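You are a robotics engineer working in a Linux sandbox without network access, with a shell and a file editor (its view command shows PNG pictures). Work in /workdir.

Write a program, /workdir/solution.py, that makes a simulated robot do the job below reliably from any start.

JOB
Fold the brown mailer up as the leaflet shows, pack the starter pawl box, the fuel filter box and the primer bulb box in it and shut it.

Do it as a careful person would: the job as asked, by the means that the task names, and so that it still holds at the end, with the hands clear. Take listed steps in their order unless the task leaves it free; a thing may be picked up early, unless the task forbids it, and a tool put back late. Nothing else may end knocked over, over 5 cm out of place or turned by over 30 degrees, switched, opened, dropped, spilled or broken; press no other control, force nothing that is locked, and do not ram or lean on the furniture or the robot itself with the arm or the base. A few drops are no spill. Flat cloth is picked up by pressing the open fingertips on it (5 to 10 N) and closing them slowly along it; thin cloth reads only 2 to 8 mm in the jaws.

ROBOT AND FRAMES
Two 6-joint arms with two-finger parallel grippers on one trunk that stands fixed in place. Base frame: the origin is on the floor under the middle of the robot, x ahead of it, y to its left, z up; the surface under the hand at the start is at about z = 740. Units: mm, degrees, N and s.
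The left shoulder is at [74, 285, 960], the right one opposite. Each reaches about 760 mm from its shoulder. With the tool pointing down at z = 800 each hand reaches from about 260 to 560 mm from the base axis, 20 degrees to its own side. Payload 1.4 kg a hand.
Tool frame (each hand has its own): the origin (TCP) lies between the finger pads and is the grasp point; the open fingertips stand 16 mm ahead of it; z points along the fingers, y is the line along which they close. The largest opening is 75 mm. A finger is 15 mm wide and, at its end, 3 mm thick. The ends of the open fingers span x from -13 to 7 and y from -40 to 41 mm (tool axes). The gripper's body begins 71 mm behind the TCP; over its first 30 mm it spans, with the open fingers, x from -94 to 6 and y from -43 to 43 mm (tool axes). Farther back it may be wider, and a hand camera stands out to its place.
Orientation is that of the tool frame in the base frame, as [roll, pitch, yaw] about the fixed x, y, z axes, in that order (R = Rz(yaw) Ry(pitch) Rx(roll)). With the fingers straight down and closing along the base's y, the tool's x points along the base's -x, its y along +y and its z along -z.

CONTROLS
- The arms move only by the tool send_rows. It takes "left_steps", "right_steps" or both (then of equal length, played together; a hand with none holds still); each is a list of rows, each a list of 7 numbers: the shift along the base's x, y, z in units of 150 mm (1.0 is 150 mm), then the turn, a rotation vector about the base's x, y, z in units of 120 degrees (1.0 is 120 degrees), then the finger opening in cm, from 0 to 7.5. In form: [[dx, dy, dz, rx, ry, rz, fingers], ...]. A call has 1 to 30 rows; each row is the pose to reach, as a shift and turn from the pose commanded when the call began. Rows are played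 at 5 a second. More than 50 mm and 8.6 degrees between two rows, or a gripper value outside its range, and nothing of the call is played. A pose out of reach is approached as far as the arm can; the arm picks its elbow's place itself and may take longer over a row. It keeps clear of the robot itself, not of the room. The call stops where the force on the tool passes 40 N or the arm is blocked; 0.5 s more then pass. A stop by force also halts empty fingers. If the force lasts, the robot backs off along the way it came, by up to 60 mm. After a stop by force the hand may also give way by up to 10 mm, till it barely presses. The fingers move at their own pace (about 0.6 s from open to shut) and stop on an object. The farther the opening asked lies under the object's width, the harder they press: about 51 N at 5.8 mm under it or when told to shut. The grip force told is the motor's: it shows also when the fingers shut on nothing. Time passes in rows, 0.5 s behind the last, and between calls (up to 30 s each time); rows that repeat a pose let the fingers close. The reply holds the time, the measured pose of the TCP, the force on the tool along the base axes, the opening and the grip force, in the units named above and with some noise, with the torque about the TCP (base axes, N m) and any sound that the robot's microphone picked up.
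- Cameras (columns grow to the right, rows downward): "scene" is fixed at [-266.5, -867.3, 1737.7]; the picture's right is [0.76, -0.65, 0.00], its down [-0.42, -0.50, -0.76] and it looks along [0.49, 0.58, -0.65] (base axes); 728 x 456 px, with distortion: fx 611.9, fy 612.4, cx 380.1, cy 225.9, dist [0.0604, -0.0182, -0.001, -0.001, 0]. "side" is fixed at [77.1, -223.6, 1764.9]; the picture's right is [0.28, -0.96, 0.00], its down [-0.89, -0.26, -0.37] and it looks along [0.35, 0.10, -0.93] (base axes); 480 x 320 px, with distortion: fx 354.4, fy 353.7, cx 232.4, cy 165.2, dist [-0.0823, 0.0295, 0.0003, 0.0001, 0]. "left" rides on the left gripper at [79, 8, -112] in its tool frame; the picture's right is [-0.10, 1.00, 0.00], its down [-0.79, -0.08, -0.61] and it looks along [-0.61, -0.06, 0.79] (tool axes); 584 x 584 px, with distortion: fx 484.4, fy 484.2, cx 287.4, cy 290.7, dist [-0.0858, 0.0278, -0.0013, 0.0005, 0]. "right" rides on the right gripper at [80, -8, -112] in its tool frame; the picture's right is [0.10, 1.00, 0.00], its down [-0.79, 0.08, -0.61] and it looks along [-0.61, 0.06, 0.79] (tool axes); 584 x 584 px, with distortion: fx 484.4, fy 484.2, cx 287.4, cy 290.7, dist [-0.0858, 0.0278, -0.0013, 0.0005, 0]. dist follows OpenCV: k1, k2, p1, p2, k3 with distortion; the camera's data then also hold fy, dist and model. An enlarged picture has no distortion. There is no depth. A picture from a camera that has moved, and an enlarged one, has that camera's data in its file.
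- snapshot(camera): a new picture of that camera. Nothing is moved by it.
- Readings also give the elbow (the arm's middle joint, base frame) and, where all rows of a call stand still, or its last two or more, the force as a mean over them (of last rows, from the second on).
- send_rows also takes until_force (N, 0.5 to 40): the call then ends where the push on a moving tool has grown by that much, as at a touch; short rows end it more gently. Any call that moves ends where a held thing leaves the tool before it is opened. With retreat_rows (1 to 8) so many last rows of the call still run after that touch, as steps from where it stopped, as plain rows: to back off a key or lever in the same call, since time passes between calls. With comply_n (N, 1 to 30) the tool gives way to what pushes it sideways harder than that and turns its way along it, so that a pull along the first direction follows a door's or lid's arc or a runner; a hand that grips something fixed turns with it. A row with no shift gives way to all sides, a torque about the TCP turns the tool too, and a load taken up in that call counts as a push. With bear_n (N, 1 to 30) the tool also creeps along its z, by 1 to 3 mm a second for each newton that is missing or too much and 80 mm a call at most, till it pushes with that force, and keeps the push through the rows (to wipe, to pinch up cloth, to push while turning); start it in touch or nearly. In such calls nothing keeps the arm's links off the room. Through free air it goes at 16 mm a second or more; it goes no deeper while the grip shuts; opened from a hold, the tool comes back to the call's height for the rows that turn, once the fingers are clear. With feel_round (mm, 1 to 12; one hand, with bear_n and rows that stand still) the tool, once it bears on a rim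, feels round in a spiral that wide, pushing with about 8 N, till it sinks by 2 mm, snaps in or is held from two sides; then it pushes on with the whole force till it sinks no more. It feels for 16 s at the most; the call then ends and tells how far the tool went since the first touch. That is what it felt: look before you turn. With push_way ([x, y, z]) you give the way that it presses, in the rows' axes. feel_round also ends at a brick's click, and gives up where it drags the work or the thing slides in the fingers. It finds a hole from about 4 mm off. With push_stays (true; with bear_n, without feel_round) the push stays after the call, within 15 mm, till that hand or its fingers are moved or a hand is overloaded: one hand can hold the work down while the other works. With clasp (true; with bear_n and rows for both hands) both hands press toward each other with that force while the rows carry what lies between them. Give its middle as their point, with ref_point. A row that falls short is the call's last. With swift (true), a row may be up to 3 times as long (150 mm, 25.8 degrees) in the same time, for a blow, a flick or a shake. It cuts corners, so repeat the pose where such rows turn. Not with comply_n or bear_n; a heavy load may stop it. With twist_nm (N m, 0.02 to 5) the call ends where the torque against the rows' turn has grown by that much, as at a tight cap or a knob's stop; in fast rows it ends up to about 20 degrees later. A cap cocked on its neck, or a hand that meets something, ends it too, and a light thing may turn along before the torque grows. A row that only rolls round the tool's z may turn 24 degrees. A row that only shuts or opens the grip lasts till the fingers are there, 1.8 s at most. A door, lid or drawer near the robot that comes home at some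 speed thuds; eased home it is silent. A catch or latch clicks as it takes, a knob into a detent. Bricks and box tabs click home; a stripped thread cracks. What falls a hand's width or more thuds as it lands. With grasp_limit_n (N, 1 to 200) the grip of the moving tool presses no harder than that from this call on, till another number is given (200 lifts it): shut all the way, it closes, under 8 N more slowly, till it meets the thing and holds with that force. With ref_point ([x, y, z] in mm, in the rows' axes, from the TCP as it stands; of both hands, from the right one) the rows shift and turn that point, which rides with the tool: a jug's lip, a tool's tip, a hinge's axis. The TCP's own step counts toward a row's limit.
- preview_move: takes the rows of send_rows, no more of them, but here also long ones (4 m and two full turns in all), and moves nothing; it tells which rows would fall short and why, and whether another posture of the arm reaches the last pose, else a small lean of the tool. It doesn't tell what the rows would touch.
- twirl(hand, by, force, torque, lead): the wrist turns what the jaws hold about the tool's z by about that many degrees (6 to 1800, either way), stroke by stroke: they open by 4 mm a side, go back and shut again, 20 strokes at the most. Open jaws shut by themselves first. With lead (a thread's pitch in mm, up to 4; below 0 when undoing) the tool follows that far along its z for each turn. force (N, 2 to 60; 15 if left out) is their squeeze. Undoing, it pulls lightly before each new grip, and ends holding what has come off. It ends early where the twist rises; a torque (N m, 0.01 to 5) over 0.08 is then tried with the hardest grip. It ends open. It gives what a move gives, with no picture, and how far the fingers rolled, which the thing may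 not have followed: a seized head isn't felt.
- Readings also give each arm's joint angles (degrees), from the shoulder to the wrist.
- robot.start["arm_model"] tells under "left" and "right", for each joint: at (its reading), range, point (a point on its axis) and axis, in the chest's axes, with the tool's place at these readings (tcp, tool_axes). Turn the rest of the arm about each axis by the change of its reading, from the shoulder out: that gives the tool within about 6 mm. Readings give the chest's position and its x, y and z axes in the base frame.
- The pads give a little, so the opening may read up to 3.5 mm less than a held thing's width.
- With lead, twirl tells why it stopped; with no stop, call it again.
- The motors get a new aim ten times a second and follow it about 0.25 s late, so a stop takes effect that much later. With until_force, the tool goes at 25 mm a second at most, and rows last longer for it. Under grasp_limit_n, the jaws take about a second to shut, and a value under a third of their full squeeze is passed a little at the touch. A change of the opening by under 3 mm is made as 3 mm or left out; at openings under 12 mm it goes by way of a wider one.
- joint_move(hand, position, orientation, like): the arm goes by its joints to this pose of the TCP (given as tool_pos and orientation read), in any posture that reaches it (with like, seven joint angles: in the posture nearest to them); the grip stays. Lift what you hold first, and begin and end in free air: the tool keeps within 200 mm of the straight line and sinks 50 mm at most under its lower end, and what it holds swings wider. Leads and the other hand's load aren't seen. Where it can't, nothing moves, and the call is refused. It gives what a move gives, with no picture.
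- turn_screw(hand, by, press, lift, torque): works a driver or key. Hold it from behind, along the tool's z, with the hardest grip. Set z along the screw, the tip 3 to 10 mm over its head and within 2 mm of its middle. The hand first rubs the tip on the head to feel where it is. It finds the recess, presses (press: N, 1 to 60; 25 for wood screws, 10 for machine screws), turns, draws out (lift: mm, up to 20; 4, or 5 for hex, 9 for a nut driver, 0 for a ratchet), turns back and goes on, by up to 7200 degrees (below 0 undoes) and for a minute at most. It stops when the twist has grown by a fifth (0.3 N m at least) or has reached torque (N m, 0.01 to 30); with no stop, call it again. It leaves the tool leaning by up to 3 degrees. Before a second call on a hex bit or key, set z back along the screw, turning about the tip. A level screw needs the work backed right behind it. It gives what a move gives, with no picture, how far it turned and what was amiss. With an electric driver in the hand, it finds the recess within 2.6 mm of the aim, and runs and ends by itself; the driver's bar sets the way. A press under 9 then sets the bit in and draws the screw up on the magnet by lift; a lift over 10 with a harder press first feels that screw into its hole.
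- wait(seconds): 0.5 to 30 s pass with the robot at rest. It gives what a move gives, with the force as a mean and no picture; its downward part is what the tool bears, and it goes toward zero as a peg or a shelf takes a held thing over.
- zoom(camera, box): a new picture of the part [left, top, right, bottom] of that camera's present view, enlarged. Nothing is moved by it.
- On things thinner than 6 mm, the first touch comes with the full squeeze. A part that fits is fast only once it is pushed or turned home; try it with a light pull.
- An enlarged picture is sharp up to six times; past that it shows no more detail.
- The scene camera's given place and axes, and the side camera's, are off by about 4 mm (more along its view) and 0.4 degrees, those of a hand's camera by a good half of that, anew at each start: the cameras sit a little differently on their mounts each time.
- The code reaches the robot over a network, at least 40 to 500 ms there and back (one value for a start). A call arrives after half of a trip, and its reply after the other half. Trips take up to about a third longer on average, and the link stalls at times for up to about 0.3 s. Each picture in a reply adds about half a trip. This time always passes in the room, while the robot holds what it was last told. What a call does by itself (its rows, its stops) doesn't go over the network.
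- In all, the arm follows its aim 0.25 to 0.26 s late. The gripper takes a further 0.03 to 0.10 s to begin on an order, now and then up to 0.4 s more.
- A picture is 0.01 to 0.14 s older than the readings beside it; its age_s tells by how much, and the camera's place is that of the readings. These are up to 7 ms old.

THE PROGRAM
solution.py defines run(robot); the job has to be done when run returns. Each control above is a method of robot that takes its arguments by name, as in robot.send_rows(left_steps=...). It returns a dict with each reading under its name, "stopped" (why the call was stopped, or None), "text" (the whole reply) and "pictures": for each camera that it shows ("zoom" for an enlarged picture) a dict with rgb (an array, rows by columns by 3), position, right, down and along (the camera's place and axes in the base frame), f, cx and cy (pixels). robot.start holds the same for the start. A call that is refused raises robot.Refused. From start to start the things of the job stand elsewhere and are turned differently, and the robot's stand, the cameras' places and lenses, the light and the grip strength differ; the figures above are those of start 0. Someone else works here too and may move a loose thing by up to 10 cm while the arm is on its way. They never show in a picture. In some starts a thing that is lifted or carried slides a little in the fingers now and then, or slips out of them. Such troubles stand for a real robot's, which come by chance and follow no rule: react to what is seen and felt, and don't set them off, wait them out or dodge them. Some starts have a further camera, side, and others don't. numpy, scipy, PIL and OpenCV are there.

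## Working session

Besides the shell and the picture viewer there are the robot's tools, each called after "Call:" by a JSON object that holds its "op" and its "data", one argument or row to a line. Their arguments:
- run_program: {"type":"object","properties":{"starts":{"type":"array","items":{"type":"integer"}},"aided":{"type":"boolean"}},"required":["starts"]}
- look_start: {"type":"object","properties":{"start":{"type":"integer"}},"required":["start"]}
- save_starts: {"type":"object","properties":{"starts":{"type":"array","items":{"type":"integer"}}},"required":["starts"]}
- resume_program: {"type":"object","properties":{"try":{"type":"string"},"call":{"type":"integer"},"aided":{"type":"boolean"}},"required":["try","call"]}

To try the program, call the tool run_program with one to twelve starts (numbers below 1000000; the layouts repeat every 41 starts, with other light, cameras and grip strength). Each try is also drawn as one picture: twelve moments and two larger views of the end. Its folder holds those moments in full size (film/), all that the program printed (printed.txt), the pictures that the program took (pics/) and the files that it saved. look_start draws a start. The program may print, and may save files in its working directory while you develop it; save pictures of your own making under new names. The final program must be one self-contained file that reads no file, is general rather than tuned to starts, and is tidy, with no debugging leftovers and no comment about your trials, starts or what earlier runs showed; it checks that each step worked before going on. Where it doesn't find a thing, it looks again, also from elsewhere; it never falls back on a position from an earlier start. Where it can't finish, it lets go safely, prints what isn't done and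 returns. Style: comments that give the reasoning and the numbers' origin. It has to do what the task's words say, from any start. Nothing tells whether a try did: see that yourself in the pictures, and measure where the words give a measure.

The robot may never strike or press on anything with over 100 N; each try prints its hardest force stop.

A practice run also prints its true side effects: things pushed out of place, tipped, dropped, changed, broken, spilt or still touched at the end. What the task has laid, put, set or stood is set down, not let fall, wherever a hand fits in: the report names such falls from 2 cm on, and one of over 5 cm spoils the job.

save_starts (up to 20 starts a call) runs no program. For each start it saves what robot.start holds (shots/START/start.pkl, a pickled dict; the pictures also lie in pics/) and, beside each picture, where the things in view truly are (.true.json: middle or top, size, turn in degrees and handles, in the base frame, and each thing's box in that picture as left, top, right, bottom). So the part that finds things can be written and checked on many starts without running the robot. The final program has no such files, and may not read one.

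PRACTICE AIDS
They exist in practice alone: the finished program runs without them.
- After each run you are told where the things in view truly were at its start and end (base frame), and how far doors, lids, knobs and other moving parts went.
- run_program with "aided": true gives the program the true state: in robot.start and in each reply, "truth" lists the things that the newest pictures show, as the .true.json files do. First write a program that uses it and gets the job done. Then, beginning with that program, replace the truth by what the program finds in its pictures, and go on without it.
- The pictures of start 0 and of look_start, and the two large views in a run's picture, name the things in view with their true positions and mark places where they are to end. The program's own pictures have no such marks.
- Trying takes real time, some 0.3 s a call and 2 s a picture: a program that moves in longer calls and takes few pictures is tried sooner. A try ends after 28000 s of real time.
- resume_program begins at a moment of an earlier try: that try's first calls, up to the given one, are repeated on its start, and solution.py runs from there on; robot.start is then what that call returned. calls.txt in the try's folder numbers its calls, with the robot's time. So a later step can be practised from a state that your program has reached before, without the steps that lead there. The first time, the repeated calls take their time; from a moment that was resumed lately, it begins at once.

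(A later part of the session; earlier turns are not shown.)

Call:
{"op": "run_program", "data": {
  "starts": [72,123,124,125,126,127,128,129,130,131,132,133]
}}

```text
start 72: the program ran to its end; ended at 1065 s after 532 calls; force stops 0; side effects: none; picture: runs/102_start72/film.png
truly, at the start (base frame, mm): brown mailer middle [442.0, -111.0, 741.0], turned 127.0 degrees; starter pawl box middle [330.0, 317.0, 751.0], turned 117.0 degrees; brown mailer inside top [439.0, -113.0, 743.0], turned 127.0 degrees; fuel filter box middle [446.0, 154.0, 752.0], turned -170.0 degrees; primer bulb box middle [309.0, -405.0, 750.0], turned -125.0 degrees; brown mailer lid middle [302.0, -215.0, 741.0], turned to -0.0 degrees (shut 90.0, open 0.0); brown mailer right inner wall middle [322.0, 49.0, 741.0], turned to 0.0 degrees (shut 90.0, open 0.0); brown mailer back wall middle [371.0, -164.0, 741.0], turned to -0.0 degrees (shut 90.0, open 0.0); brown mailer right wall top middle [343.0, 21.0, 741.0], turned to 0.0 degrees (shut 90.0, open 0.0); brown mailer left lid wing middle [368.0, -304.0, 741.0], turned to 0.0 degrees (shut 90.0, open 0.0); brown mailer tuck flap middle [236.0, -265.0, 741.0], turned to -0.0 degrees (shut 90.0, open 0.0); brown mailer right outer wall middle [364.0, -7.0, 741.0], turned to -0.0 degrees (shut 90.0, open 0.0); brown mailer left back ear middle [445.0, -258.0, 741.0], turned to 0.0 degrees (shut 90.0, open 0.0); brown mailer right lid wing middle [236.0, -127.0, 741.0], turned to 0.0 degrees (shut 90.0, open 0.0); brown mailer right back ear middle [301.0, -67.0, 741.0], turned to 0.0 degrees (shut 90.0, open 0.0); brown mailer right front ear middle [439.0, 37.0, 741.0], turned to -0.0 degrees (shut 90.0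, open 0.0)
truly, at the end (base frame, mm): brown mailer middle [395.0, -8.0, 741.0], turned -94.0 degrees; starter pawl box middle [407.0, 52.0, 754.0], turned 176.0 degrees; brown mailer inside top [399.0, -8.0, 743.0], turned -94.0 degrees; fuel filter box middle [404.0, 5.0, 755.0], turned 174.0 degrees; primer bulb box middle [402.0, -61.0, 753.0], turned -3.0 degrees; brown mailer right wall top middle [389.0, -103.0, 805.0], turned to 85.9 degrees (shut 90.0, open 0.0); brown mailer left wall top middle [401.0, 87.0, 805.0], turned to 89.8 degrees (shut 90.0, open 0.0); brown mailer right lid wing middle [390.0, -94.0, 779.0], turned to 90.4 degrees (shut 90.0, open 0.0); brown mailer right outer wall middle [389.0, -106.0, 773.0], turned to 89.6 degrees (shut 90.0, open 0.0); brown mailer left front ear middle [369.0, 89.0, 772.0], turned to 89.5 degrees (shut 90.0, open 0.0); brown mailer left lid wing middle [402.0, 80.0, 779.0], turned to 89.1 degrees (shut 90.0, open 0.0); brown mailer left outer wall middle [401.0, 91.0, 773.0], turned to 89.6 degrees (shut 90.0, open 0.0); brown mailer right front ear middle [357.0, -100.0, 772.0], turned to 89.5 degrees (shut 90.0, open 0.0); brown mailer right inner wall middle [389.0, -99.0, 774.0], turned to 93.4 degrees (shut 90.0, open 0.0); brown mailer left inner wall middle [401.0, 84.0, 774.0], turned to 89.5 degrees (shut 90.0, open 0.0); brown mailer right back ear middle [420.0, -104.0, 771.0], turned to 89.5 degrees (shut 90.0, open 0.0)
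truly, parts that move: brown mailer lid turns from 90 (shut) to 0 (open) degrees: -0 at the start, -15.7 to 91.4 on the way, 91.4 at the end; brown mailer right inner wall turns from 90 (shut) to 0 (open) degrees: 0 at the start, 0 to 112 on the way, 93.4 at the end; brown mailer back wall turns from 90 (shut) to 0 (open) degrees: -0 at the start, -0 to 144.9 on the way, 91.1 at the end; brown mailer right wall top turns from 90 (shut) to 0 (open) degrees: 0 at the start, 0 to 95.1 on the way, 85.9 at the end; brown mailer left lid wing turns from 90 (shut) to 0 (open) degrees: 0 at the start, 0 to 166.5 on the way, 89.1 at the end; brown mailer tuck flap turns from 90 (shut) to 0 (open) degrees: -0 at the start, -1.4 to 125 on the way, 88.2 at the end; brown mailer right outer wall turns from 90 (shut) to 0 (open) degrees: -0 at the start, -0 to 90.4 on the way, 89.6 at the end; brown mailer left back ear turns from 90 (shut) to 0 (open) degrees: 0 at the start, -20 to 153.3 on the way, 89.5 at the end
The mailer is folded, packed and shut.

start 123: the program ran to its end; ended at 974 s after 540 calls; force stops 0; side effects: none; picture: runs/102_start123/film.png
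truly, at the start (base frame, mm): brown mailer middle [355.0, -188.0, 741.0], turned -112.0 degrees; starter pawl box middle [293.0, 105.0, 751.0], turned -110.0 degrees; brown mailer inside top [359.0, -190.0, 743.0], turned -112.0 degrees; fuel filter box middle [525.0, 61.0, 752.0], turned 7.0 degrees; primer bulb box middle [555.0, -469.0, 750.0], turned -143.0 degrees; brown mailer right outer wall middle [308.0, -309.0, 741.0], turned to -0.0 degrees (shut 90.0, open 0.0); brown mailer right front ear middle [231.0, -268.0, 741.0], turned to -0.0 degrees (shut 90.0, open 0.0); brown mailer right wall top middle [295.0, -342.0, 741.0], turned to 0.0 degrees (shut 90.0, open 0.0); brown mailer front wall middle [274.0, -156.0, 741.0], turned to 0.0 degrees (shut 90.0, open 0.0); brown mailer right back ear middle [392.0, -332.0, 741.0], turned to 0.0 degrees (shut 90.0, open 0.0); brown mailer right inner wall middle [282.0, -374.0, 741.0], turned to 0.0 degrees (shut 90.0, open 0.0); brown mailer back wall middle [437.0, -221.0, 741.0], turned to -0.0 degrees (shut 90.0, open 0.0); brown mailer left front ear middle [319.0, -45.0, 741.0], turned to -0.0 degrees (shut 90.0, open 0.0); brown mailer right lid wing middle [478.0, -355.0, 741.0], turned to 0.0 degrees (shut 90.0, open 0.0); brown mailer left outer wall middle [403.0, -68.0, 741.0], turned to -0.0 degrees (shut 90.0, open 0.0); brown mailer lid middle [518.0, -253.0, 741.0], turned to -0.0 degrees (shut 90.0, open 0.0)
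truly, at the end (base frame, mm): brown mailer middle [373.0, -3.0, 741.0], turned -90.0 degrees; starter pawl box middle [379.0, 57.0, 754.0], turned 0.0 degrees; brown mailer inside top [377.0, -3.0, 743.0], turned -90.0 degrees; fuel filter box middle [380.0, 7.0, 755.0], turned 0.0 degrees; primer bulb box middle [379.0, -54.0, 753.0], turned -179.0 degrees; brown mailer right wall top middle [374.0, -98.0, 804.0], turned to 92.8 degrees (shut 90.0, open 0.0); brown mailer left wall top middle [373.0, 92.0, 804.0], turned to 92.9 degrees (shut 90.0, open 0.0); brown mailer right lid wing middle [375.0, -90.0, 779.0], turned to 89.0 degrees (shut 90.0, open 0.0); brown mailer right outer wall middle [374.0, -101.0, 773.0], turned to 89.6 degrees (shut 90.0, open 0.0); brown mailer left lid wing middle [374.0, 85.0, 779.0], turned to 89.0 degrees (shut 90.0, open 0.0); brown mailer left outer wall middle [373.0, 96.0, 773.0], turned to 89.6 degrees (shut 90.0, open 0.0); brown mailer right front ear middle [342.0, -98.0, 772.0], turned to 89.5 degrees (shut 90.0, open 0.0); brown mailer left front ear middle [341.0, 92.0, 772.0], turned to 89.5 degrees (shut 90.0, open 0.0); brown mailer right inner wall middle [374.0, -94.0, 773.0], turned to 86.6 degrees (shut 90.0, open 0.0); brown mailer left inner wall middle [373.0, 89.0, 773.0], turned to 86.5 degrees (shut 90.0, open 0.0); brown mailer left back ear middle [404.0, 92.0, 771.0], turned to 89.5 degrees (shut 90.0, open 0.0)
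truly, parts that move: brown mailer right outer wall turns from 90 (shut) to 0 (open) degrees: -0 at the start, -0 to 90.4 on the way, 89.6 at the end; brown mailer right front ear turns from 90 (shut) to 0 (open) degrees: -0 at the start, -30.4 to 167.4 on the way, 89.5 at the end; brown mailer right wall top turns from 90 (shut) to 0 (open) degrees: 0 at the start, 0 to 97.8 on the way, 92.8 at the end; brown mailer front wall turns from 90 (shut) to 0 (open) degrees: 0 at the start, 0 to 149.1 on the way, 89.4 at the end; brown mailer right back ear turns from 90 (shut) to 0 (open) degrees: 0 at the start, -26.6 to 150.2 on the way, 89.5 at the end; brown mailer right inner wall turns from 90 (shut) to 0 (open) degrees: 0 at the start, 0 to 110.1 on the way, 86.6 at the end; brown mailer back wall turns from 90 (shut) to 0 (open) degrees: -0 at the start, -0 to 147.3 on the way, 90.9 at the end; brown mailer left front ear turns from 90 (shut) to 0 (open) degrees: -0 at the start, -30.3 to 166.9 on the way, 89.5 at the end
The mailer is folded, packed and shut.

start 124: the program ran to its end; ended at 1047 s after 530 calls; force stops 0; side effects: none; picture: runs/102_start124/film.png
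truly, at the start (base frame, mm): brown mailer middle [434.0, -120.0, 741.0], turned -112.0 degrees; starter pawl box middle [461.0, 239.0, 751.0], turned -129.0 degrees; brown mailer inside top [438.0, -122.0, 743.0], turned -112.0 degrees; fuel filter box middle [360.0, 203.0, 752.0], turned -105.0 degrees; primer bulb box middle [481.0, -471.0, 750.0], turned 18.0 degrees; brown mailer left front ear middle [398.0, 23.0, 741.0], turned to -0.0 degrees (shut 90.0, open 0.0); brown mailer front wall middle [353.0, -88.0, 741.0], turned to 0.0 degrees (shut 90.0, open 0.0); brown mailer right front ear middle [309.0, -200.0, 741.0], turned to -0.0 degrees (shut 90.0, open 0.0); brown mailer right outer wall middle [386.0, -241.0, 741.0], turned to -0.0 degrees (shut 90.0, open 0.0); brown mailer right wall top middle [373.0, -273.0, 741.0], turned to 0.0 degrees (shut 90.0, open 0.0); brown mailer left outer wall middle [482.0, 1.0, 741.0], turned to -0.0 degrees (shut 90.0, open 0.0); brown mailer right inner wall middle [361.0, -305.0, 741.0], turned to 0.0 degrees (shut 90.0, open 0.0); brown mailer left wall top middle [495.0, 33.0, 741.0], turned to 0.0 degrees (shut 90.0, open 0.0); brown mailer left inner wall middle [508.0, 65.0, 741.0], turned to 0.0 degrees (shut 90.0, open 0.0); brown mailer right back ear middle [470.0, -264.0, 741.0], turned to 0.0 degrees (shut 90.0, open 0.0); brown mailer back wall middle [516.0, -153.0, 741.0], turned to -0.0 degrees (shut 90.0, open 0.0)
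truly, at the end (base frame, mm): brown mailer middle [384.0, -4.0, 741.0], turned -91.0 degrees; starter pawl box middle [390.0, 53.0, 754.0], turned 178.0 degrees; fuel filter box middle [391.0, 7.0, 755.0], turned -2.0 degrees; primer bulb box middle [389.0, -56.0, 753.0], turned -2.0 degrees; brown mailer right wall top middle [381.0, -99.0, 805.0], turned to 87.6 degrees (shut 90.0, open 0.0); brown mailer left wall top middle [386.0, 91.0, 804.0], turned to 92.8 degrees (shut 90.0, open 0.0); brown mailer right lid wing middle [383.0, -91.0, 779.0], turned to 89.1 degrees (shut 90.0, open 0.0); brown mailer right outer wall middle [381.0, -102.0, 773.0], turned to 89.6 degrees (shut 90.0, open 0.0); brown mailer left lid wing middle [387.0, 83.0, 779.0], turned to 89.0 degrees (shut 90.0, open 0.0); brown mailer left outer wall middle [386.0, 95.0, 773.0], turned to 89.6 degrees (shut 90.0, open 0.0); brown mailer left front ear middle [354.0, 92.0, 772.0], turned to 89.5 degrees (shut 90.0, open 0.0); brown mailer right front ear middle [350.0, -98.0, 772.0], turned to 89.5 degrees (shut 90.0, open 0.0); brown mailer right inner wall middle [382.0, -95.0, 774.0], turned to 91.7 degrees (shut 90.0, open 0.0); brown mailer left inner wall middle [386.0, 87.0, 773.0], turned to 86.6 degrees (shut 90.0, open 0.0); brown mailer right back ear middle [412.0, -100.0, 771.0], turned to 89.5 degrees (shut 90.0, open 0.0); brown mailer left back ear middle [417.0, 90.0, 771.0], turned to 89.5 degrees (shut 90.0, open 0.0)
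truly, parts that move: brown mailer left front ear turns from 90 (shut) to 0 (open) degrees: -0 at the start, -33.5 to 168.6 on the way, 89.5 at the end; brown mailer front wall turns from 90 (shut) to 0 (open) degrees: 0 at the start, 0 to 149.9 on the way, 89.3 at the end; brown mailer right front ear turns from 90 (shut) to 0 (open) degrees: -0 at the start, -33.5 to 168.4 on the way, 89.5 at the end; brown mailer right outer wall turns from 90 (shut) to 0 (open) degrees: -0 at the start, -0.1 to 90.4 on the way, 89.6 at the end; brown mailer right wall top turns from 90 (shut) to 0 (open) degrees: 0 at the start, 0 to 98.2 on the way, 87.6 at the end; brown mailer left outer wall turns from 90 (shut) to 0 (open) degrees: -0 at the start, -0 to 90.4 on the way, 89.6 at the end; brown mailer right inner wall turns from 90 (shut) to 0 (open) degrees: 0 at the start, 0 to 109.8 on the way, 91.7 at the end; brown mailer left wall top turns from 90 (shut) to 0 (open) degrees: 0 at the start, 0 to 99.3 on the way, 92.8 at the end
The mailer is folded, packed and shut.

start 125: the program ran to its end; ended at 980 s after 548 calls; force stops 0; side effects: none; picture: runs/102_start125/film.png
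truly, at the start (base frame, mm): brown mailer middle [376.0, -56.0, 741.0], turned 164.0 degrees; starter pawl box middle [261.0, 216.0, 751.0], turned 105.0 degrees; brown mailer inside top [375.0, -60.0, 743.0], turned 164.0 degrees; fuel filter box middle [390.0, 234.0, 752.0], turned -103.0 degrees; primer bulb box middle [212.0, -384.0, 750.0], turned -133.0 degrees; brown mailer right front ear middle [285.0, 60.0, 741.0], turned to -0.0 degrees (shut 90.0, open 0.0); brown mailer front wall middle [400.0, 28.0, 741.0], turned to 0.0 degrees (shut 90.0, open 0.0); brown mailer right outer wall middle [251.0, -20.0, 741.0], turned to -0.0 degrees (shut 90.0, open 0.0); brown mailer right wall top middle [217.0, -11.0, 741.0], turned to 0.0 degrees (shut 90.0, open 0.0); brown mailer right inner wall middle [185.0, -1.0, 741.0], turned to 0.0 degrees (shut 90.0, open 0.0); brown mailer back wall middle [352.0, -141.0, 741.0], turned to -0.0 degrees (shut 90.0, open 0.0); brown mailer right back ear middle [237.0, -106.0, 741.0], turned to 0.0 degrees (shut 90.0, open 0.0); brown mailer lid middle [328.0, -224.0, 741.0], turned to -0.0 degrees (shut 90.0, open 0.0); brown mailer right lid wing middle [222.0, -194.0, 741.0], turned to 0.0 degrees (shut 90.0, open 0.0); brown mailer left front ear middle [515.0, -6.0, 741.0], turned to -0.0 degrees (shut 90.0, open 0.0); brown mailer tuck flap middle [305.0, -303.0, 741.0], turned to -0.0 degrees (shut 90.0, open 0.0)
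truly, at the end (base frame, mm): brown mailer middle [384.0, -13.0, 741.0], turned -90.0 degrees; starter pawl box middle [395.0, 43.0, 754.0], turned -180.0 degrees; brown mailer inside top [388.0, -13.0, 743.0], turned -90.0 degrees; fuel filter box middle [398.0, -3.0, 755.0], turned 0.0 degrees; primer bulb box middle [397.0, -68.0, 753.0], turned -179.0 degrees; brown mailer right wall top middle [385.0, -108.0, 804.0], turned to 91.6 degrees (shut 90.0, open 0.0); brown mailer left wall top middle [384.0, 82.0, 805.0], turned to 86.7 degrees (shut 90.0, open 0.0); brown mailer right lid wing middle [386.0, -100.0, 779.0], turned to 90.1 degrees (shut 90.0, open 0.0); brown mailer right outer wall middle [385.0, -112.0, 773.0], turned to 89.6 degrees (shut 90.0, open 0.0); brown mailer right inner wall middle [385.0, -105.0, 773.0], turned to 87.8 degrees (shut 90.0, open 0.0); brown mailer left outer wall middle [384.0, 85.0, 773.0], turned to 89.6 degrees (shut 90.0, open 0.0); brown mailer left lid wing middle [385.0, 74.0, 779.0], turned to 89.1 degrees (shut 90.0, open 0.0); brown mailer right back ear middle [416.0, -108.0, 771.0], turned to 89.5 degrees (shut 90.0, open 0.0); brown mailer left inner wall middle [384.0, 78.0, 774.0], turned to 92.7 degrees (shut 90.0, open 0.0); brown mailer left front ear middle [352.0, 82.0, 772.0], turned to 89.5 degrees (shut 90.0, open 0.0); brown mailer left back ear middle [414.0, 82.0, 771.0], turned to 89.5 degrees (shut 90.0, open 0.0)
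truly, parts that move: brown mailer right front ear turns from 90 (shut) to 0 (open) degrees: -0 at the start, -30.7 to 169.8 on the way, 89.5 at the end; brown mailer front wall turns from 90 (shut) to 0 (open) degrees: 0 at the start, 0 to 149.1 on the way, 89.2 at the end; brown mailer right outer wall turns from 90 (shut) to 0 (open) degrees: -0 at the start, -0 to 90.4 on the way, 89.6 at the end; brown mailer right wall top turns from 90 (shut) to 0 (open) degrees: 0 at the start, 0 to 96 on the way, 91.6 at the end; brown mailer right inner wall turns from 90 (shut) to 0 (open) degrees: 0 at the start, 0 to 110.4 on the way, 87.8 at the end; brown mailer back wall turns from 90 (shut) to 0 (open) degrees: -0 at the start, -0 to 146.2 on the way, 91.2 at the end; brown mailer right back ear turns from 90 (shut) to 0 (open) degrees: 0 at the start, -23.3 to 149 on the way, 89.5 at the end; brown mailer lid turns from 90 (shut) to 0 (open) degrees: -0 at the start, -13.2 to 91.2 on the way, 91.2 at the end
The mailer is folded, packed and shut.

start 126: the program ran to its end; ended at 944 s after 563 calls; force stops 0; side effects: none; picture: runs/102_start126/film.png
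truly, at the start (base frame, mm): brown mailer middle [440.0, -225.0, 741.0], turned -58.0 degrees; starter pawl box middle [491.0, 197.0, 751.0], turned -70.0 degrees; brown mailer inside top [443.0, -223.0, 743.0], turned -58.0 degrees; fuel filter box middle [394.0, 303.0, 752.0], turned -64.0 degrees; primer bulb box middle [600.0, -518.0, 750.0], turned -67.0 degrees; brown mailer front wall middle [366.0, -271.0, 741.0], turned to 0.0 degrees (shut 90.0, open 0.0); brown mailer left front ear middle [303.0, -169.0, 741.0], turned to -0.0 degrees (shut 90.0, open 0.0); brown mailer left inner wall middle [335.0, -56.0, 741.0], turned to 0.0 degrees (shut 90.0, open 0.0); brown mailer right front ear middle [430.0, -372.0, 741.0], turned to -0.0 degrees (shut 90.0, open 0.0); brown mailer left outer wall middle [371.0, -114.0, 741.0], turned to -0.0 degrees (shut 90.0, open 0.0); brown mailer left wall top middle [353.0, -85.0, 741.0], turned to 0.0 degrees (shut 90.0, open 0.0); brown mailer right outer wall middle [509.0, -335.0, 741.0], turned to -0.0 degrees (shut 90.0, open 0.0); brown mailer back wall middle [515.0, -178.0, 741.0], turned to -0.0 degrees (shut 90.0, open 0.0); brown mailer left back ear middle [450.0, -77.0, 741.0], turned to 0.0 degrees (shut 90.0, open 0.0); brown mailer right wall top middle [527.0, -365.0, 741.0], turned to 0.0 degrees (shut 90.0, open 0.0); brown mailer right back ear middle [577.0, -281.0, 741.0], turned to 0.0 degrees (shut 90.0, open 0.0)
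truly, at the end (base frame, mm): brown mailer middle [374.0, 0.0, 741.0], turned -90.0 degrees; starter pawl box middle [383.0, 56.0, 754.0], turned -1.0 degrees; brown mailer inside top [378.0, 0.0, 743.0], turned -90.0 degrees; fuel filter box middle [381.0, 10.0, 755.0], turned -1.0 degrees; primer bulb box middle [383.0, -51.0, 753.0], turned 0.0 degrees; brown mailer left wall top middle [374.0, 96.0, 804.0], turned to 92.9 degrees (shut 90.0, open 0.0); brown mailer right wall top middle [373.0, -95.0, 805.0], turned to 87.4 degrees (shut 90.0, open 0.0); brown mailer left lid wing middle [376.0, 88.0, 779.0], turned to 89.0 degrees (shut 90.0, open 0.0); brown mailer left outer wall middle [374.0, 99.0, 773.0], turned to 89.6 degrees (shut 90.0, open 0.0); brown mailer right lid wing middle [374.0, -87.0, 779.0], turned to 89.1 degrees (shut 90.0, open 0.0); brown mailer right outer wall middle [373.0, -98.0, 773.0], turned to 89.6 degrees (shut 90.0, open 0.0); brown mailer left front ear middle [343.0, 96.0, 772.0], turned to 89.5 degrees (shut 90.0, open 0.0); brown mailer left inner wall middle [374.0, 92.0, 773.0], turned to 86.5 degrees (shut 90.0, open 0.0); brown mailer right inner wall middle [373.0, -91.0, 774.0], turned to 92.0 degrees (shut 90.0, open 0.0); brown mailer left back ear middle [405.0, 95.0, 771.0], turned to 89.5 degrees (shut 90.0, open 0.0); brown mailer right back ear middle [404.0, -95.0, 771.0], turned to 89.5 degrees (shut 90.0, open 0.0)
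truly, parts that move: brown mailer front wall turns from 90 (shut) to 0 (open) degrees: 0 at the start, 0 to 146.9 on the way, 89.3 at the end; brown mailer left front ear turns from 90 (shut) to 0 (open) degrees: -0 at the start, -24 to 171.5 on the way, 89.5 at the end; brown mailer left inner wall turns from 90 (shut) to 0 (open) degrees: 0 at the start, 0 to 107.9 on the way, 86.5 at the end; brown mailer right front ear turns from 90 (shut) to 0 (open) degrees: -0 at the start, -24 to 165.5 on the way, 89.5 at the end; brown mailer left outer wall turns from 90 (shut) to 0 (open) degrees: -0 at the start, -2 to 90.4 on the way, 89.6 at the end; brown mailer left wall top turns from 90 (shut) to 0 (open) degrees: 0 at the start, 0 to 99.2 on the way, 92.9 at the end; brown mailer right outer wall turns from 90 (shut) to 0 (open) degrees: -0 at the start, -0 to 90.4 on the way, 89.6 at the end; brown mailer back wall turns from 90 (shut) to 0 (open) degrees: -0 at the start, -0.1 to 148.2 on the way, 90.9 at the end
The mailer is folded, packed and shut.

start 127: the program ran to its end; ended at 1098 s after 592 calls; force stops 0; side effects: none; picture: runs/102_start127/film.png
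truly, at the start (base frame, mm): brown mailer middle [269.0, -171.0, 741.0], turned -102.0 degrees; starter pawl box middle [410.0, 63.0, 751.0], turned -111.0 degrees; brown mailer inside top [273.0, -172.0, 743.0], turned -102.0 degrees; fuel filter box middle [283.0, 246.0, 752.0], turned 57.0 degrees; primer bulb box middle [463.0, -578.0, 750.0], turned 18.0 degrees; brown mailer right back ear middle [328.0, -307.0, 741.0], turned to 0.0 degrees (shut 90.0, open 0.0); brown mailer right inner wall middle [227.0, -366.0, 741.0], turned to 0.0 degrees (shut 90.0, open 0.0); brown mailer right wall top middle [234.0, -332.0, 741.0], turned to 0.0 degrees (shut 90.0, open 0.0); brown mailer right lid wing middle [416.0, -316.0, 741.0], turned to 0.0 degrees (shut 90.0, open 0.0); brown mailer left wall top middle [303.0, -10.0, 741.0], turned to 0.0 degrees (shut 90.0, open 0.0); brown mailer left inner wall middle [311.0, 23.0, 741.0], turned to 0.0 degrees (shut 90.0, open 0.0); brown mailer right outer wall middle [241.0, -298.0, 741.0], turned to -0.0 degrees (shut 90.0, open 0.0); brown mailer left outer wall middle [296.0, -44.0, 741.0], turned to -0.0 degrees (shut 90.0, open 0.0); brown mailer left front ear middle [209.0, -36.0, 741.0], turned to -0.0 degrees (shut 90.0, open 0.0); brown mailer left back ear middle [379.0, -72.0, 741.0], turned to 0.0 degrees (shut 90.0, open 0.0); brown mailer back wall middle [355.0, -190.0, 741.0], turned to -0.0 degrees (shut 90.0, open 0.0)
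truly, at the end (base frame, mm): brown mailer middle [392.0, -7.0, 741.0], turned -88.0 degrees; starter pawl box middle [401.0, 50.0, 754.0], turned 2.0 degrees; brown mailer inside top [396.0, -7.0, 743.0], turned -88.0 degrees; fuel filter box middle [399.0, 5.0, 755.0], turned 1.0 degrees; primer bulb box middle [402.0, -57.0, 753.0], turned 2.0 degrees; brown mailer right wall top middle [395.0, -102.0, 804.0], turned to 93.5 degrees (shut 90.0, open 0.0); brown mailer left wall top middle [390.0, 88.0, 805.0], turned to 89.4 degrees (shut 90.0, open 0.0); brown mailer right lid wing middle [396.0, -94.0, 779.0], turned to 89.4 degrees (shut 90.0, open 0.0); brown mailer right outer wall middle [395.0, -106.0, 773.0], turned to 89.6 degrees (shut 90.0, open 0.0); brown mailer left lid wing middle [391.0, 80.0, 779.0], turned to 89.1 degrees (shut 90.0, open 0.0); brown mailer left outer wall middle [390.0, 91.0, 773.0], turned to 89.6 degrees (shut 90.0, open 0.0); brown mailer right inner wall middle [395.0, -99.0, 773.0], turned to 85.8 degrees (shut 90.0, open 0.0); brown mailer left front ear middle [358.0, 87.0, 772.0], turned to 89.5 degrees (shut 90.0, open 0.0); brown mailer left inner wall middle [390.0, 84.0, 774.0], turned to 89.9 degrees (shut 90.0, open 0.0); brown mailer left back ear middle [421.0, 89.0, 771.0], turned to 89.5 degrees (shut 90.0, open 0.0); brown mailer lid middle [393.0, -7.0, 802.0], turned to 91.5 degrees (shut 90.0, open 0.0)
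truly, parts that move: brown mailer right back ear turns from 90 (shut) to 0 (open) degrees: 0 at the start, -22.6 to 153.7 on the way, 89.5 at the end; brown mailer right inner wall turns from 90 (shut) to 0 (open) degrees: 0 at the start, -0.2 to 109.6 on the way, 85.8 at the end; brown mailer right wall top turns from 90 (shut) to 0 (open) degrees: 0 at the start, -0.2 to 94.9 on the way, 93.5 at the end; brown mailer right lid wing turns from 90 (shut) to 0 (open) degrees: 0 at the start, 0 to 166.4 on the way, 89.4 at the end; brown mailer left wall top turns from 90 (shut) to 0 (open) degrees: 0 at the start, -0.2 to 99.3 on the way, 89.4 at the end; brown mailer left inner wall turns from 90 (shut) to 0 (open) degrees: 0 at the start, 0 to 109.5 on the way, 89.9 at the end; brown mailer right outer wall turns from 90 (shut) to 0 (open) degrees: -0 at the start, -0 to 90.4 on the way, 89.6 at the end; brown mailer left outer wall turns from 90 (shut) to 0 (open) degrees: -0 at the start, -0.1 to 90.4 on the way, 89.6 at the end
While raising the front and back walls: the blank did not follow the fingers.
The mailer is folded, packed and shut.

start 128: the program ran to its end; ended at 918 s after 546 calls; force stops 0; side effects: none; picture: runs/102_start128/film.png
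truly, at the start (base frame, mm): brown mailer middle [361.0, -79.0, 741.0], turned -127.0 degrees; starter pawl box middle [651.0, 85.0, 751.0], turned -15.0 degrees; brown mailer inside top [364.0, -82.0, 743.0], turned -127.0 degrees; fuel filter box middle [286.0, 221.0, 752.0], turned -111.0 degrees; primer bulb box middle [522.0, -359.0, 750.0], turned 24.0 degrees; brown mailer left front ear middle [365.0, 69.0, 741.0], turned to -0.0 degrees (shut 90.0, open 0.0); brown mailer front wall middle [291.0, -26.0, 741.0], turned to 0.0 degrees (shut 90.0, open 0.0); brown mailer left outer wall middle [440.0, 24.0, 741.0], turned to -0.0 degrees (shut 90.0, open 0.0); brown mailer left wall top middle [461.0, 52.0, 741.0], turned to 0.0 degrees (shut 90.0, open 0.0); brown mailer right back ear middle [357.0, -227.0, 741.0], turned to 0.0 degrees (shut 90.0, open 0.0); brown mailer right outer wall middle [282.0, -183.0, 741.0], turned to -0.0 degrees (shut 90.0, open 0.0); brown mailer right wall top middle [261.0, -210.0, 741.0], turned to 0.0 degrees (shut 90.0, open 0.0); brown mailer left inner wall middle [482.0, 79.0, 741.0], turned to 0.0 degrees (shut 90.0, open 0.0); brown mailer right inner wall middle [240.0, -238.0, 741.0], turned to 0.0 degrees (shut 90.0, open 0.0); brown mailer right lid wing middle [433.0, -273.0, 741.0], turned to 0.0 degrees (shut 90.0, open 0.0); brown mailer back wall middle [431.0, -133.0, 741.0], turned to -0.0 degrees (shut 90.0, open 0.0)
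truly, at the end (base frame, mm): brown mailer middle [402.0, -14.0, 741.0], turned -93.0 degrees; starter pawl box middle [415.0, 44.0, 754.0], turned -3.0 degrees; brown mailer inside top [406.0, -15.0, 743.0], turned -93.0 degrees; fuel filter box middle [413.0, -1.0, 755.0], turned -3.0 degrees; primer bulb box middle [409.0, -67.0, 753.0], turned -2.0 degrees; brown mailer right wall top middle [398.0, -110.0, 804.0], turned to 92.6 degrees (shut 90.0, open 0.0); brown mailer left wall top middle [407.0, 81.0, 805.0], turned to 90.1 degrees (shut 90.0, open 0.0); brown mailer right lid wing middle [400.0, -101.0, 779.0], turned to 90.2 degrees (shut 90.0, open 0.0); brown mailer right outer wall middle [398.0, -113.0, 773.0], turned to 89.6 degrees (shut 90.0, open 0.0); brown mailer right front ear middle [366.0, -108.0, 772.0], turned to 89.5 degrees (shut 90.0, open 0.0); brown mailer right inner wall middle [398.0, -106.0, 773.0], turned to 86.8 degrees (shut 90.0, open 0.0); brown mailer right back ear middle [429.0, -111.0, 771.0], turned to 89.5 degrees (shut 90.0, open 0.0); brown mailer left outer wall middle [407.0, 84.0, 773.0], turned to 89.6 degrees (shut 90.0, open 0.0); brown mailer left front ear middle [375.0, 82.0, 772.0], turned to 89.5 degrees (shut 90.0, open 0.0); brown mailer left lid wing middle [407.0, 73.0, 779.0], turned to 89.1 degrees (shut 90.0, open 0.0); brown mailer left inner wall middle [407.0, 77.0, 774.0], turned to 89.2 degrees (shut 90.0, open 0.0)
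truly, parts that move: brown mailer left front ear turns from 90 (shut) to 0 (open) degrees: -0 at the start, -23.4 to 165 on the way, 89.5 at the end; brown mailer front wall turns from 90 (shut) to 0 (open) degrees: 0 at the start, 0 to 146.5 on the way, 89.2 at the end; brown mailer left outer wall turns from 90 (shut) to 0 (open) degrees: -0 at the start, -0 to 90.4 on the way, 89.6 at the end; brown mailer left wall top turns from 90 (shut) to 0 (open) degrees: 0 at the start, 0 to 99.3 on the way, 90.1 at the end; brown mailer right back ear turns from 90 (shut) to 0 (open) degrees: 0 at the start, -25.2 to 151.5 on the way, 89.5 at the end; brown mailer right outer wall turns from 90 (shut) to 0 (open) degrees: -0 at the start, -0 to 90.4 on the way, 89.6 at the end; brown mailer right wall top turns from 90 (shut) to 0 (open) degrees: 0 at the start, 0 to 97.5 on the way, 92.6 at the end; brown mailer left inner wall turns from 90 (shut) to 0 (open) degrees: 0 at the start, 0 to 110.8 on the way, 89.2 at the end
The mailer is folded, packed and shut.

start 129: the program ran to its end; ended at 1118 s after 583 calls; force stops 0; side effects: none; picture: runs/102_start129/film.png
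truly, at the start (base frame, mm): brown mailer middle [401.0, -264.0, 741.0], turned 46.0 degrees; starter pawl box middle [326.0, 58.0, 751.0], turned -97.0 degrees; brown mailer inside top [398.0, -262.0, 743.0], turned 46.0 degrees; fuel filter box middle [486.0, 42.0, 752.0], turned -88.0 degrees; primer bulb box middle [3.0, -571.0, 750.0], turned 76.0 degrees; brown mailer tuck flap middle [215.0, -87.0, 741.0], turned to -0.0 degrees (shut 90.0, open 0.0); brown mailer right lid wing middle [350.0, -64.0, 741.0], turned to 0.0 degrees (shut 90.0, open 0.0); brown mailer lid middle [275.0, -144.0, 741.0], turned to -0.0 degrees (shut 90.0, open 0.0); brown mailer left wall top middle [287.0, -384.0, 741.0], turned to 0.0 degrees (shut 90.0, open 0.0); brown mailer left outer wall middle [311.0, -358.0, 741.0], turned to -0.0 degrees (shut 90.0, open 0.0); brown mailer left inner wall middle [263.0, -408.0, 741.0], turned to 0.0 degrees (shut 90.0, open 0.0); brown mailer left front ear middle [381.0, -411.0, 741.0], turned to -0.0 degrees (shut 90.0, open 0.0); brown mailer right back ear middle [421.0, -118.0, 741.0], turned to 0.0 degrees (shut 90.0, open 0.0); brown mailer left back ear middle [255.0, -291.0, 741.0], turned to 0.0 degrees (shut 90.0, open 0.0); brown mailer back wall middle [337.0, -203.0, 741.0], turned to -0.0 degrees (shut 90.0, open 0.0); brown mailer left lid wing middle [198.0, -223.0, 741.0], turned to 0.0 degrees (shut 90.0, open 0.0)
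truly, at the end (base frame, mm): brown mailer middle [384.0, -2.0, 741.0], turned -98.0 degrees; starter pawl box middle [401.0, 54.0, 754.0], turned -8.0 degrees; fuel filter box middle [395.0, 2.0, 755.0], turned 172.0 degrees; primer bulb box middle [388.0, -53.0, 753.0], turned 173.0 degrees; brown mailer right wall top middle [370.0, -96.0, 804.0], turned to 92.7 degrees (shut 90.0, open 0.0); brown mailer left wall top middle [397.0, 92.0, 804.0], turned to 90.5 degrees (shut 90.0, open 0.0); brown mailer right lid wing middle [372.0, -89.0, 779.0], turned to 89.0 degrees (shut 90.0, open 0.0); brown mailer right outer wall middle [370.0, -100.0, 773.0], turned to 89.6 degrees (shut 90.0, open 0.0); brown mailer right front ear middle [339.0, -92.0, 772.0], turned to 89.5 degrees (shut 90.0, open 0.0); brown mailer right inner wall middle [371.0, -93.0, 773.0], turned to 86.6 degrees (shut 90.0, open 0.0); brown mailer left lid wing middle [397.0, 84.0, 779.0], turned to 89.1 degrees (shut 90.0, open 0.0); brown mailer left outer wall middle [398.0, 95.0, 773.0], turned to 89.6 degrees (shut 90.0, open 0.0); brown mailer right back ear middle [401.0, -101.0, 771.0], turned to 89.5 degrees (shut 90.0, open 0.0); brown mailer left front ear middle [366.0, 97.0, 772.0], turned to 89.5 degrees (shut 90.0, open 0.0); brown mailer left inner wall middle [397.0, 88.0, 773.0], turned to 88.8 degrees (shut 90.0, open 0.0); brown mailer left back ear middle [428.0, 88.0, 771.0], turned to 89.5 degrees (shut 90.0, open 0.0)
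truly, parts that move: brown mailer tuck flap turns from 90 (shut) to 0 (open) degrees: -0 at the start, -1.2 to 124.3 on the way, 88.4 at the end; brown mailer right lid wing turns from 90 (shut) to 0 (open) degrees: 0 at the start, 0 to 168.3 on the way, 89 at the end; brown mailer lid turns from 90 (shut) to 0 (open) degrees: -0 at the start, -15.5 to 91.2 on the way, 91.2 at the end; brown mailer left wall top turns from 90 (shut) to 0 (open) degrees: 0 at the start, -0.1 to 99.3 on the way, 90.5 at the end; brown mailer left outer wall turns from 90 (shut) to 0 (open) degrees: -0 at the start, -0 to 90.4 on the way, 89.6 at the end; brown mailer left inner wall turns from 90 (shut) to 0 (open) degrees: 0 at the start, 0 to 110.5 on the way, 88.8 at the end; brown mailer left front ear turns from 90 (shut) to 0 (open) degrees: -0 at the start, -29.5 to 166.1 on the way, 89.5 at the end; brown mailer right back ear turns from 90 (shut) to 0 (open) degrees: 0 at the start, -20.4 to 157.2 on the way, 89.5 at the end
The mailer is folded, packed and shut.

start 130: the program ran to its end; ended at 976 s after 580 calls; force stops 0; side effects: none; picture: runs/102_start130/film.png
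truly, at the start (base frame, mm): brown mailer middle [443.0, 27.0, 741.0], turned -122.0 degrees; starter pawl box middle [673.0, 148.0, 751.0], turned -107.0 degrees; brown mailer inside top [446.0, 25.0, 743.0], turned -122.0 degrees; fuel filter box middle [668.0, 280.0, 752.0], turned 132.0 degrees; primer bulb box middle [401.0, -428.0, 750.0], turned -128.0 degrees; brown mailer right inner wall middle [337.0, -142.0, 741.0], turned to 0.0 degrees (shut 90.0, open 0.0); brown mailer right wall top middle [355.0, -113.0, 741.0], turned to 0.0 degrees (shut 90.0, open 0.0); brown mailer right outer wall middle [374.0, -83.0, 741.0], turned to -0.0 degrees (shut 90.0, open 0.0); brown mailer right front ear middle [306.0, -29.0, 741.0], turned to -0.0 degrees (shut 90.0, open 0.0); brown mailer right back ear middle [453.0, -121.0, 741.0], turned to 0.0 degrees (shut 90.0, open 0.0); brown mailer front wall middle [368.0, 74.0, 741.0], turned to 0.0 degrees (shut 90.0, open 0.0); brown mailer left front ear middle [433.0, 175.0, 741.0], turned to -0.0 degrees (shut 90.0, open 0.0); brown mailer right lid wing middle [532.0, -159.0, 741.0], turned to 0.0 degrees (shut 90.0, open 0.0); brown mailer left outer wall middle [512.0, 137.0, 741.0], turned to -0.0 degrees (shut 90.0, open 0.0); brown mailer back wall middle [518.0, -20.0, 741.0], turned to -0.0 degrees (shut 90.0, open 0.0); brown mailer left wall top middle [530.0, 167.0, 741.0], turned to 0.0 degrees (shut 90.0, open 0.0)
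truly, at the end (base frame, mm): brown mailer middle [391.0, -3.0, 741.0], turned -91.0 degrees; starter pawl box middle [397.0, 55.0, 754.0], turned 179.0 degrees; brown mailer inside top [395.0, -3.0, 743.0], turned -91.0 degrees; fuel filter box middle [396.0, 7.0, 755.0], turned 179.0 degrees; primer bulb box middle [395.0, -57.0, 753.0], turned 179.0 degrees; brown mailer left wall top middle [392.0, 93.0, 804.0], turned to 93.7 degrees (shut 90.0, open 0.0); brown mailer right wall top middle [389.0, -98.0, 804.0], turned to 93.4 degrees (shut 90.0, open 0.0); brown mailer left lid wing middle [393.0, 85.0, 779.0], turned to 89.0 degrees (shut 90.0, open 0.0); brown mailer left outer wall middle [392.0, 96.0, 773.0], turned to 89.6 degrees (shut 90.0, open 0.0); brown mailer left front ear middle [360.0, 93.0, 772.0], turned to 89.5 degrees (shut 90.0, open 0.0); brown mailer right lid wing middle [390.0, -90.0, 779.0], turned to 89.0 degrees (shut 90.0, open 0.0); brown mailer left inner wall middle [392.0, 89.0, 773.0], turned to 85.7 degrees (shut 90.0, open 0.0); brown mailer right outer wall middle [389.0, -101.0, 773.0], turned to 89.6 degrees (shut 90.0, open 0.0); brown mailer right front ear middle [357.0, -97.0, 772.0], turned to 89.5 degrees (shut 90.0, open 0.0); brown mailer right inner wall middle [389.0, -94.0, 773.0], turned to 85.9 degrees (shut 90.0, open 0.0); brown mailer left back ear middle [423.0, 92.0, 771.0], turned to 89.5 degrees (shut 90.0, open 0.0)
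truly, parts that move: brown mailer right inner wall turns from 90 (shut) to 0 (open) degrees: 0 at the start, 0 to 109.6 on the way, 85.9 at the end; brown mailer right wall top turns from 90 (shut) to 0 (open) degrees: 0 at the start, 0 to 98 on the way, 93.4 at the end; brown mailer right outer wall turns from 90 (shut) to 0 (open) degrees: -0 at the start, -0 to 90.4 on the way, 89.6 at the end; brown mailer right front ear turns from 90 (shut) to 0 (open) degrees: -0 at the start, -28.6 to 168.5 on the way, 89.5 at the end; brown mailer right back ear turns from 90 (shut) to 0 (open) degrees: 0 at the start, -23.9 to 149.7 on the way, 89.5 at the end; brown mailer front wall turns from 90 (shut) to 0 (open) degrees: 0 at the start, 0 to 148.6 on the way, 89.3 at the end; brown mailer left front ear turns from 90 (shut) to 0 (open) degrees: -0 at the start, -28.6 to 169.7 on the way, 89.5 at the end; brown mailer right lid wing turns from 90 (shut) to 0 (open) degrees: 0 at the start, 0 to 166.2 on the way, 89 at the end
The mailer is folded, packed and shut.

start 131: the program ran to its end; ended at 941 s after 544 calls; force stops 0; side effects: none; picture: runs/102_start131/film.png
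truly, at the start (base frame, mm): brown mailer middle [503.0, -150.0, 741.0], turned 73.0 degrees; starter pawl box middle [501.0, 184.0, 751.0], turned -128.0 degrees; brown mailer inside top [500.0, -148.0, 743.0], turned 73.0 degrees; fuel filter box middle [410.0, 218.0, 752.0], turned -85.0 degrees; primer bulb box middle [381.0, -434.0, 750.0], turned -176.0 degrees; brown mailer right lid wing middle [369.0, 7.0, 741.0], turned to 0.0 degrees (shut 90.0, open 0.0); brown mailer left lid wing middle [304.0, -204.0, 741.0], turned to 0.0 degrees (shut 90.0, open 0.0); brown mailer left back ear middle [386.0, -239.0, 741.0], turned to 0.0 degrees (shut 90.0, open 0.0); brown mailer right back ear middle [456.0, -9.0, 741.0], turned to 0.0 degrees (shut 90.0, open 0.0); brown mailer tuck flap middle [258.0, -74.0, 741.0], turned to -0.0 degrees (shut 90.0, open 0.0); brown mailer lid middle [337.0, -99.0, 741.0], turned to -0.0 degrees (shut 90.0, open 0.0); brown mailer back wall middle [419.0, -124.0, 741.0], turned to -0.0 degrees (shut 90.0, open 0.0); brown mailer left outer wall middle [465.0, -274.0, 741.0], turned to -0.0 degrees (shut 90.0, open 0.0); brown mailer left wall top middle [455.0, -307.0, 741.0], turned to 0.0 degrees (shut 90.0, open 0.0); brown mailer left inner wall middle [445.0, -340.0, 741.0], turned to 0.0 degrees (shut 90.0, open 0.0); brown mailer right wall top middle [552.0, 8.0, 741.0], turned to 0.0 degrees (shut 90.0, open 0.0)
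truly, at the end (base frame, mm): brown mailer middle [385.0, 1.0, 741.0], turned -90.0 degrees; starter pawl box middle [391.0, 57.0, 754.0], turned 180.0 degrees; brown mailer inside top [389.0, 1.0, 743.0], turned -90.0 degrees; fuel filter box middle [392.0, 10.0, 755.0], turned 0.0 degrees; primer bulb box middle [396.0, -51.0, 753.0], turned -180.0 degrees; brown mailer right wall top middle [385.0, -95.0, 804.0], turned to 93.7 degrees (shut 90.0, open 0.0); brown mailer left wall top middle [385.0, 96.0, 804.0], turned to 92.8 degrees (shut 90.0, open 0.0); brown mailer right lid wing middle [386.0, -87.0, 779.0], turned to 89.2 degrees (shut 90.0, open 0.0); brown mailer right outer wall middle [385.0, -98.0, 773.0], turned to 89.6 degrees (shut 90.0, open 0.0); brown mailer left lid wing middle [386.0, 88.0, 779.0], turned to 89.3 degrees (shut 90.0, open 0.0); brown mailer left outer wall middle [385.0, 99.0, 773.0], turned to 89.6 degrees (shut 90.0, open 0.0); brown mailer right front ear middle [353.0, -95.0, 772.0], turned to 89.5 degrees (shut 90.0, open 0.0); brown mailer left front ear middle [353.0, 96.0, 772.0], turned to 89.5 degrees (shut 90.0, open 0.0); brown mailer right inner wall middle [385.0, -91.0, 773.0], turned to 85.7 degrees (shut 90.0, open 0.0); brown mailer left inner wall middle [385.0, 92.0, 773.0], turned to 86.5 degrees (shut 90.0, open 0.0); brown mailer right back ear middle [416.0, -95.0, 771.0], turned to 89.5 degrees (shut 90.0, open 0.0)
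truly, parts that move: brown mailer right lid wing turns from 90 (shut) to 0 (open) degrees: 0 at the start, 0 to 169.7 on the way, 89.2 at the end; brown mailer left lid wing turns from 90 (shut) to 0 (open) degrees: 0 at the start, 0 to 165.8 on the way, 89.3 at the end; brown mailer left back ear turns from 90 (shut) to 0 (open) degrees: 0 at the start, -24.6 to 150.5 on the way, 89.5 at the end; brown mailer right back ear turns from 90 (shut) to 0 (open) degrees: 0 at the start, -24.6 to 153.2 on the way, 89.5 at the end; brown mailer tuck flap turns from 90 (shut) to 0 (open) degrees: -0 at the start, -1.4 to 121.6 on the way, 88.1 at the end; brown mailer lid turns from 90 (shut) to 0 (open) degrees: -0 at the start, -13.7 to 91.5 on the way, 91.5 at the end; brown mailer back wall turns from 90 (shut) to 0 (open) degrees: -0 at the start, -0 to 146.6 on the way, 90.9 at the end; brown mailer left outer wall turns from 90 (shut) to 0 (open) degrees: -0 at the start, -0 to 90.4 on the way, 89.6 at the end
The mailer is folded, packed and shut.

start 132: the program ran to its end; ended at 1079 s after 536 calls; force stops 0; side effects: none; picture: runs/102_start132/film.png
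truly, at the start (base frame, mm): brown mailer middle [442.0, -167.0, 741.0], turned 81.0 degrees; starter pawl box middle [240.0, 219.0, 751.0], turned 115.0 degrees; brown mailer inside top [438.0, -166.0, 743.0], turned 81.0 degrees; fuel filter box middle [538.0, 249.0, 752.0], turned -26.0 degrees; primer bulb box middle [330.0, -476.0, 750.0], turned 30.0 degrees; brown mailer left back ear middle [337.0, -271.0, 741.0], turned to 0.0 degrees (shut 90.0, open 0.0); brown mailer left lid wing middle [252.0, -247.0, 741.0], turned to 0.0 degrees (shut 90.0, open 0.0); brown mailer back wall middle [355.0, -153.0, 741.0], turned to -0.0 degrees (shut 90.0, open 0.0); brown mailer lid middle [270.0, -139.0, 741.0], turned to -0.0 degrees (shut 90.0, open 0.0); brown mailer left outer wall middle [421.0, -295.0, 741.0], turned to -0.0 degrees (shut 90.0, open 0.0); brown mailer left wall top middle [415.0, -330.0, 741.0], turned to 0.0 degrees (shut 90.0, open 0.0); brown mailer left inner wall middle [410.0, -364.0, 741.0], turned to 0.0 degrees (shut 90.0, open 0.0); brown mailer tuck flap middle [188.0, -125.0, 741.0], turned to -0.0 degrees (shut 90.0, open 0.0); brown mailer right lid wing middle [287.0, -30.0, 741.0], turned to 0.0 degrees (shut 90.0, open 0.0); brown mailer left front ear middle [508.0, -299.0, 741.0], turned to -0.0 degrees (shut 90.0, open 0.0); brown mailer right back ear middle [376.0, -35.0, 741.0], turned to 0.0 degrees (shut 90.0, open 0.0)
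truly, at the end (base frame, mm): brown mailer middle [378.0, -1.0, 741.0], turned -90.0 degrees; starter pawl box middle [387.0, 59.0, 754.0], turned 179.0 degrees; fuel filter box middle [389.0, 10.0, 755.0], turned -1.0 degrees; brown mailer left wall top middle [378.0, 95.0, 804.0], turned to 92.9 degrees (shut 90.0, open 0.0); brown mailer right wall top middle [377.0, -96.0, 804.0], turned to 92.6 degrees (shut 90.0, open 0.0); brown mailer left lid wing middle [379.0, 87.0, 779.0], turned to 89.0 degrees (shut 90.0, open 0.0); brown mailer left outer wall middle [378.0, 98.0, 773.0], turned to 89.6 degrees (shut 90.0, open 0.0); brown mailer right lid wing middle [379.0, -88.0, 779.0], turned to 89.4 degrees (shut 90.0, open 0.0); brown mailer right outer wall middle [377.0, -99.0, 773.0], turned to 89.6 degrees (shut 90.0, open 0.0); brown mailer left front ear middle [347.0, 95.0, 772.0], turned to 89.5 degrees (shut 90.0, open 0.0); brown mailer left inner wall middle [378.0, 91.0, 773.0], turned to 86.4 degrees (shut 90.0, open 0.0); brown mailer right front ear middle [346.0, -95.0, 772.0], turned to 89.5 degrees (shut 90.0, open 0.0); brown mailer right inner wall middle [377.0, -92.0, 773.0], turned to 86.7 degrees (shut 90.0, open 0.0); brown mailer left back ear middle [409.0, 94.0, 771.0], turned to 89.5 degrees (shut 90.0, open 0.0); brown mailer right back ear middle [408.0, -96.0, 771.0], turned to 89.5 degrees (shut 90.0, open 0.0); brown mailer lid middle [378.0, -1.0, 802.0], turned to 91.5 degrees (shut 90.0, open 0.0)
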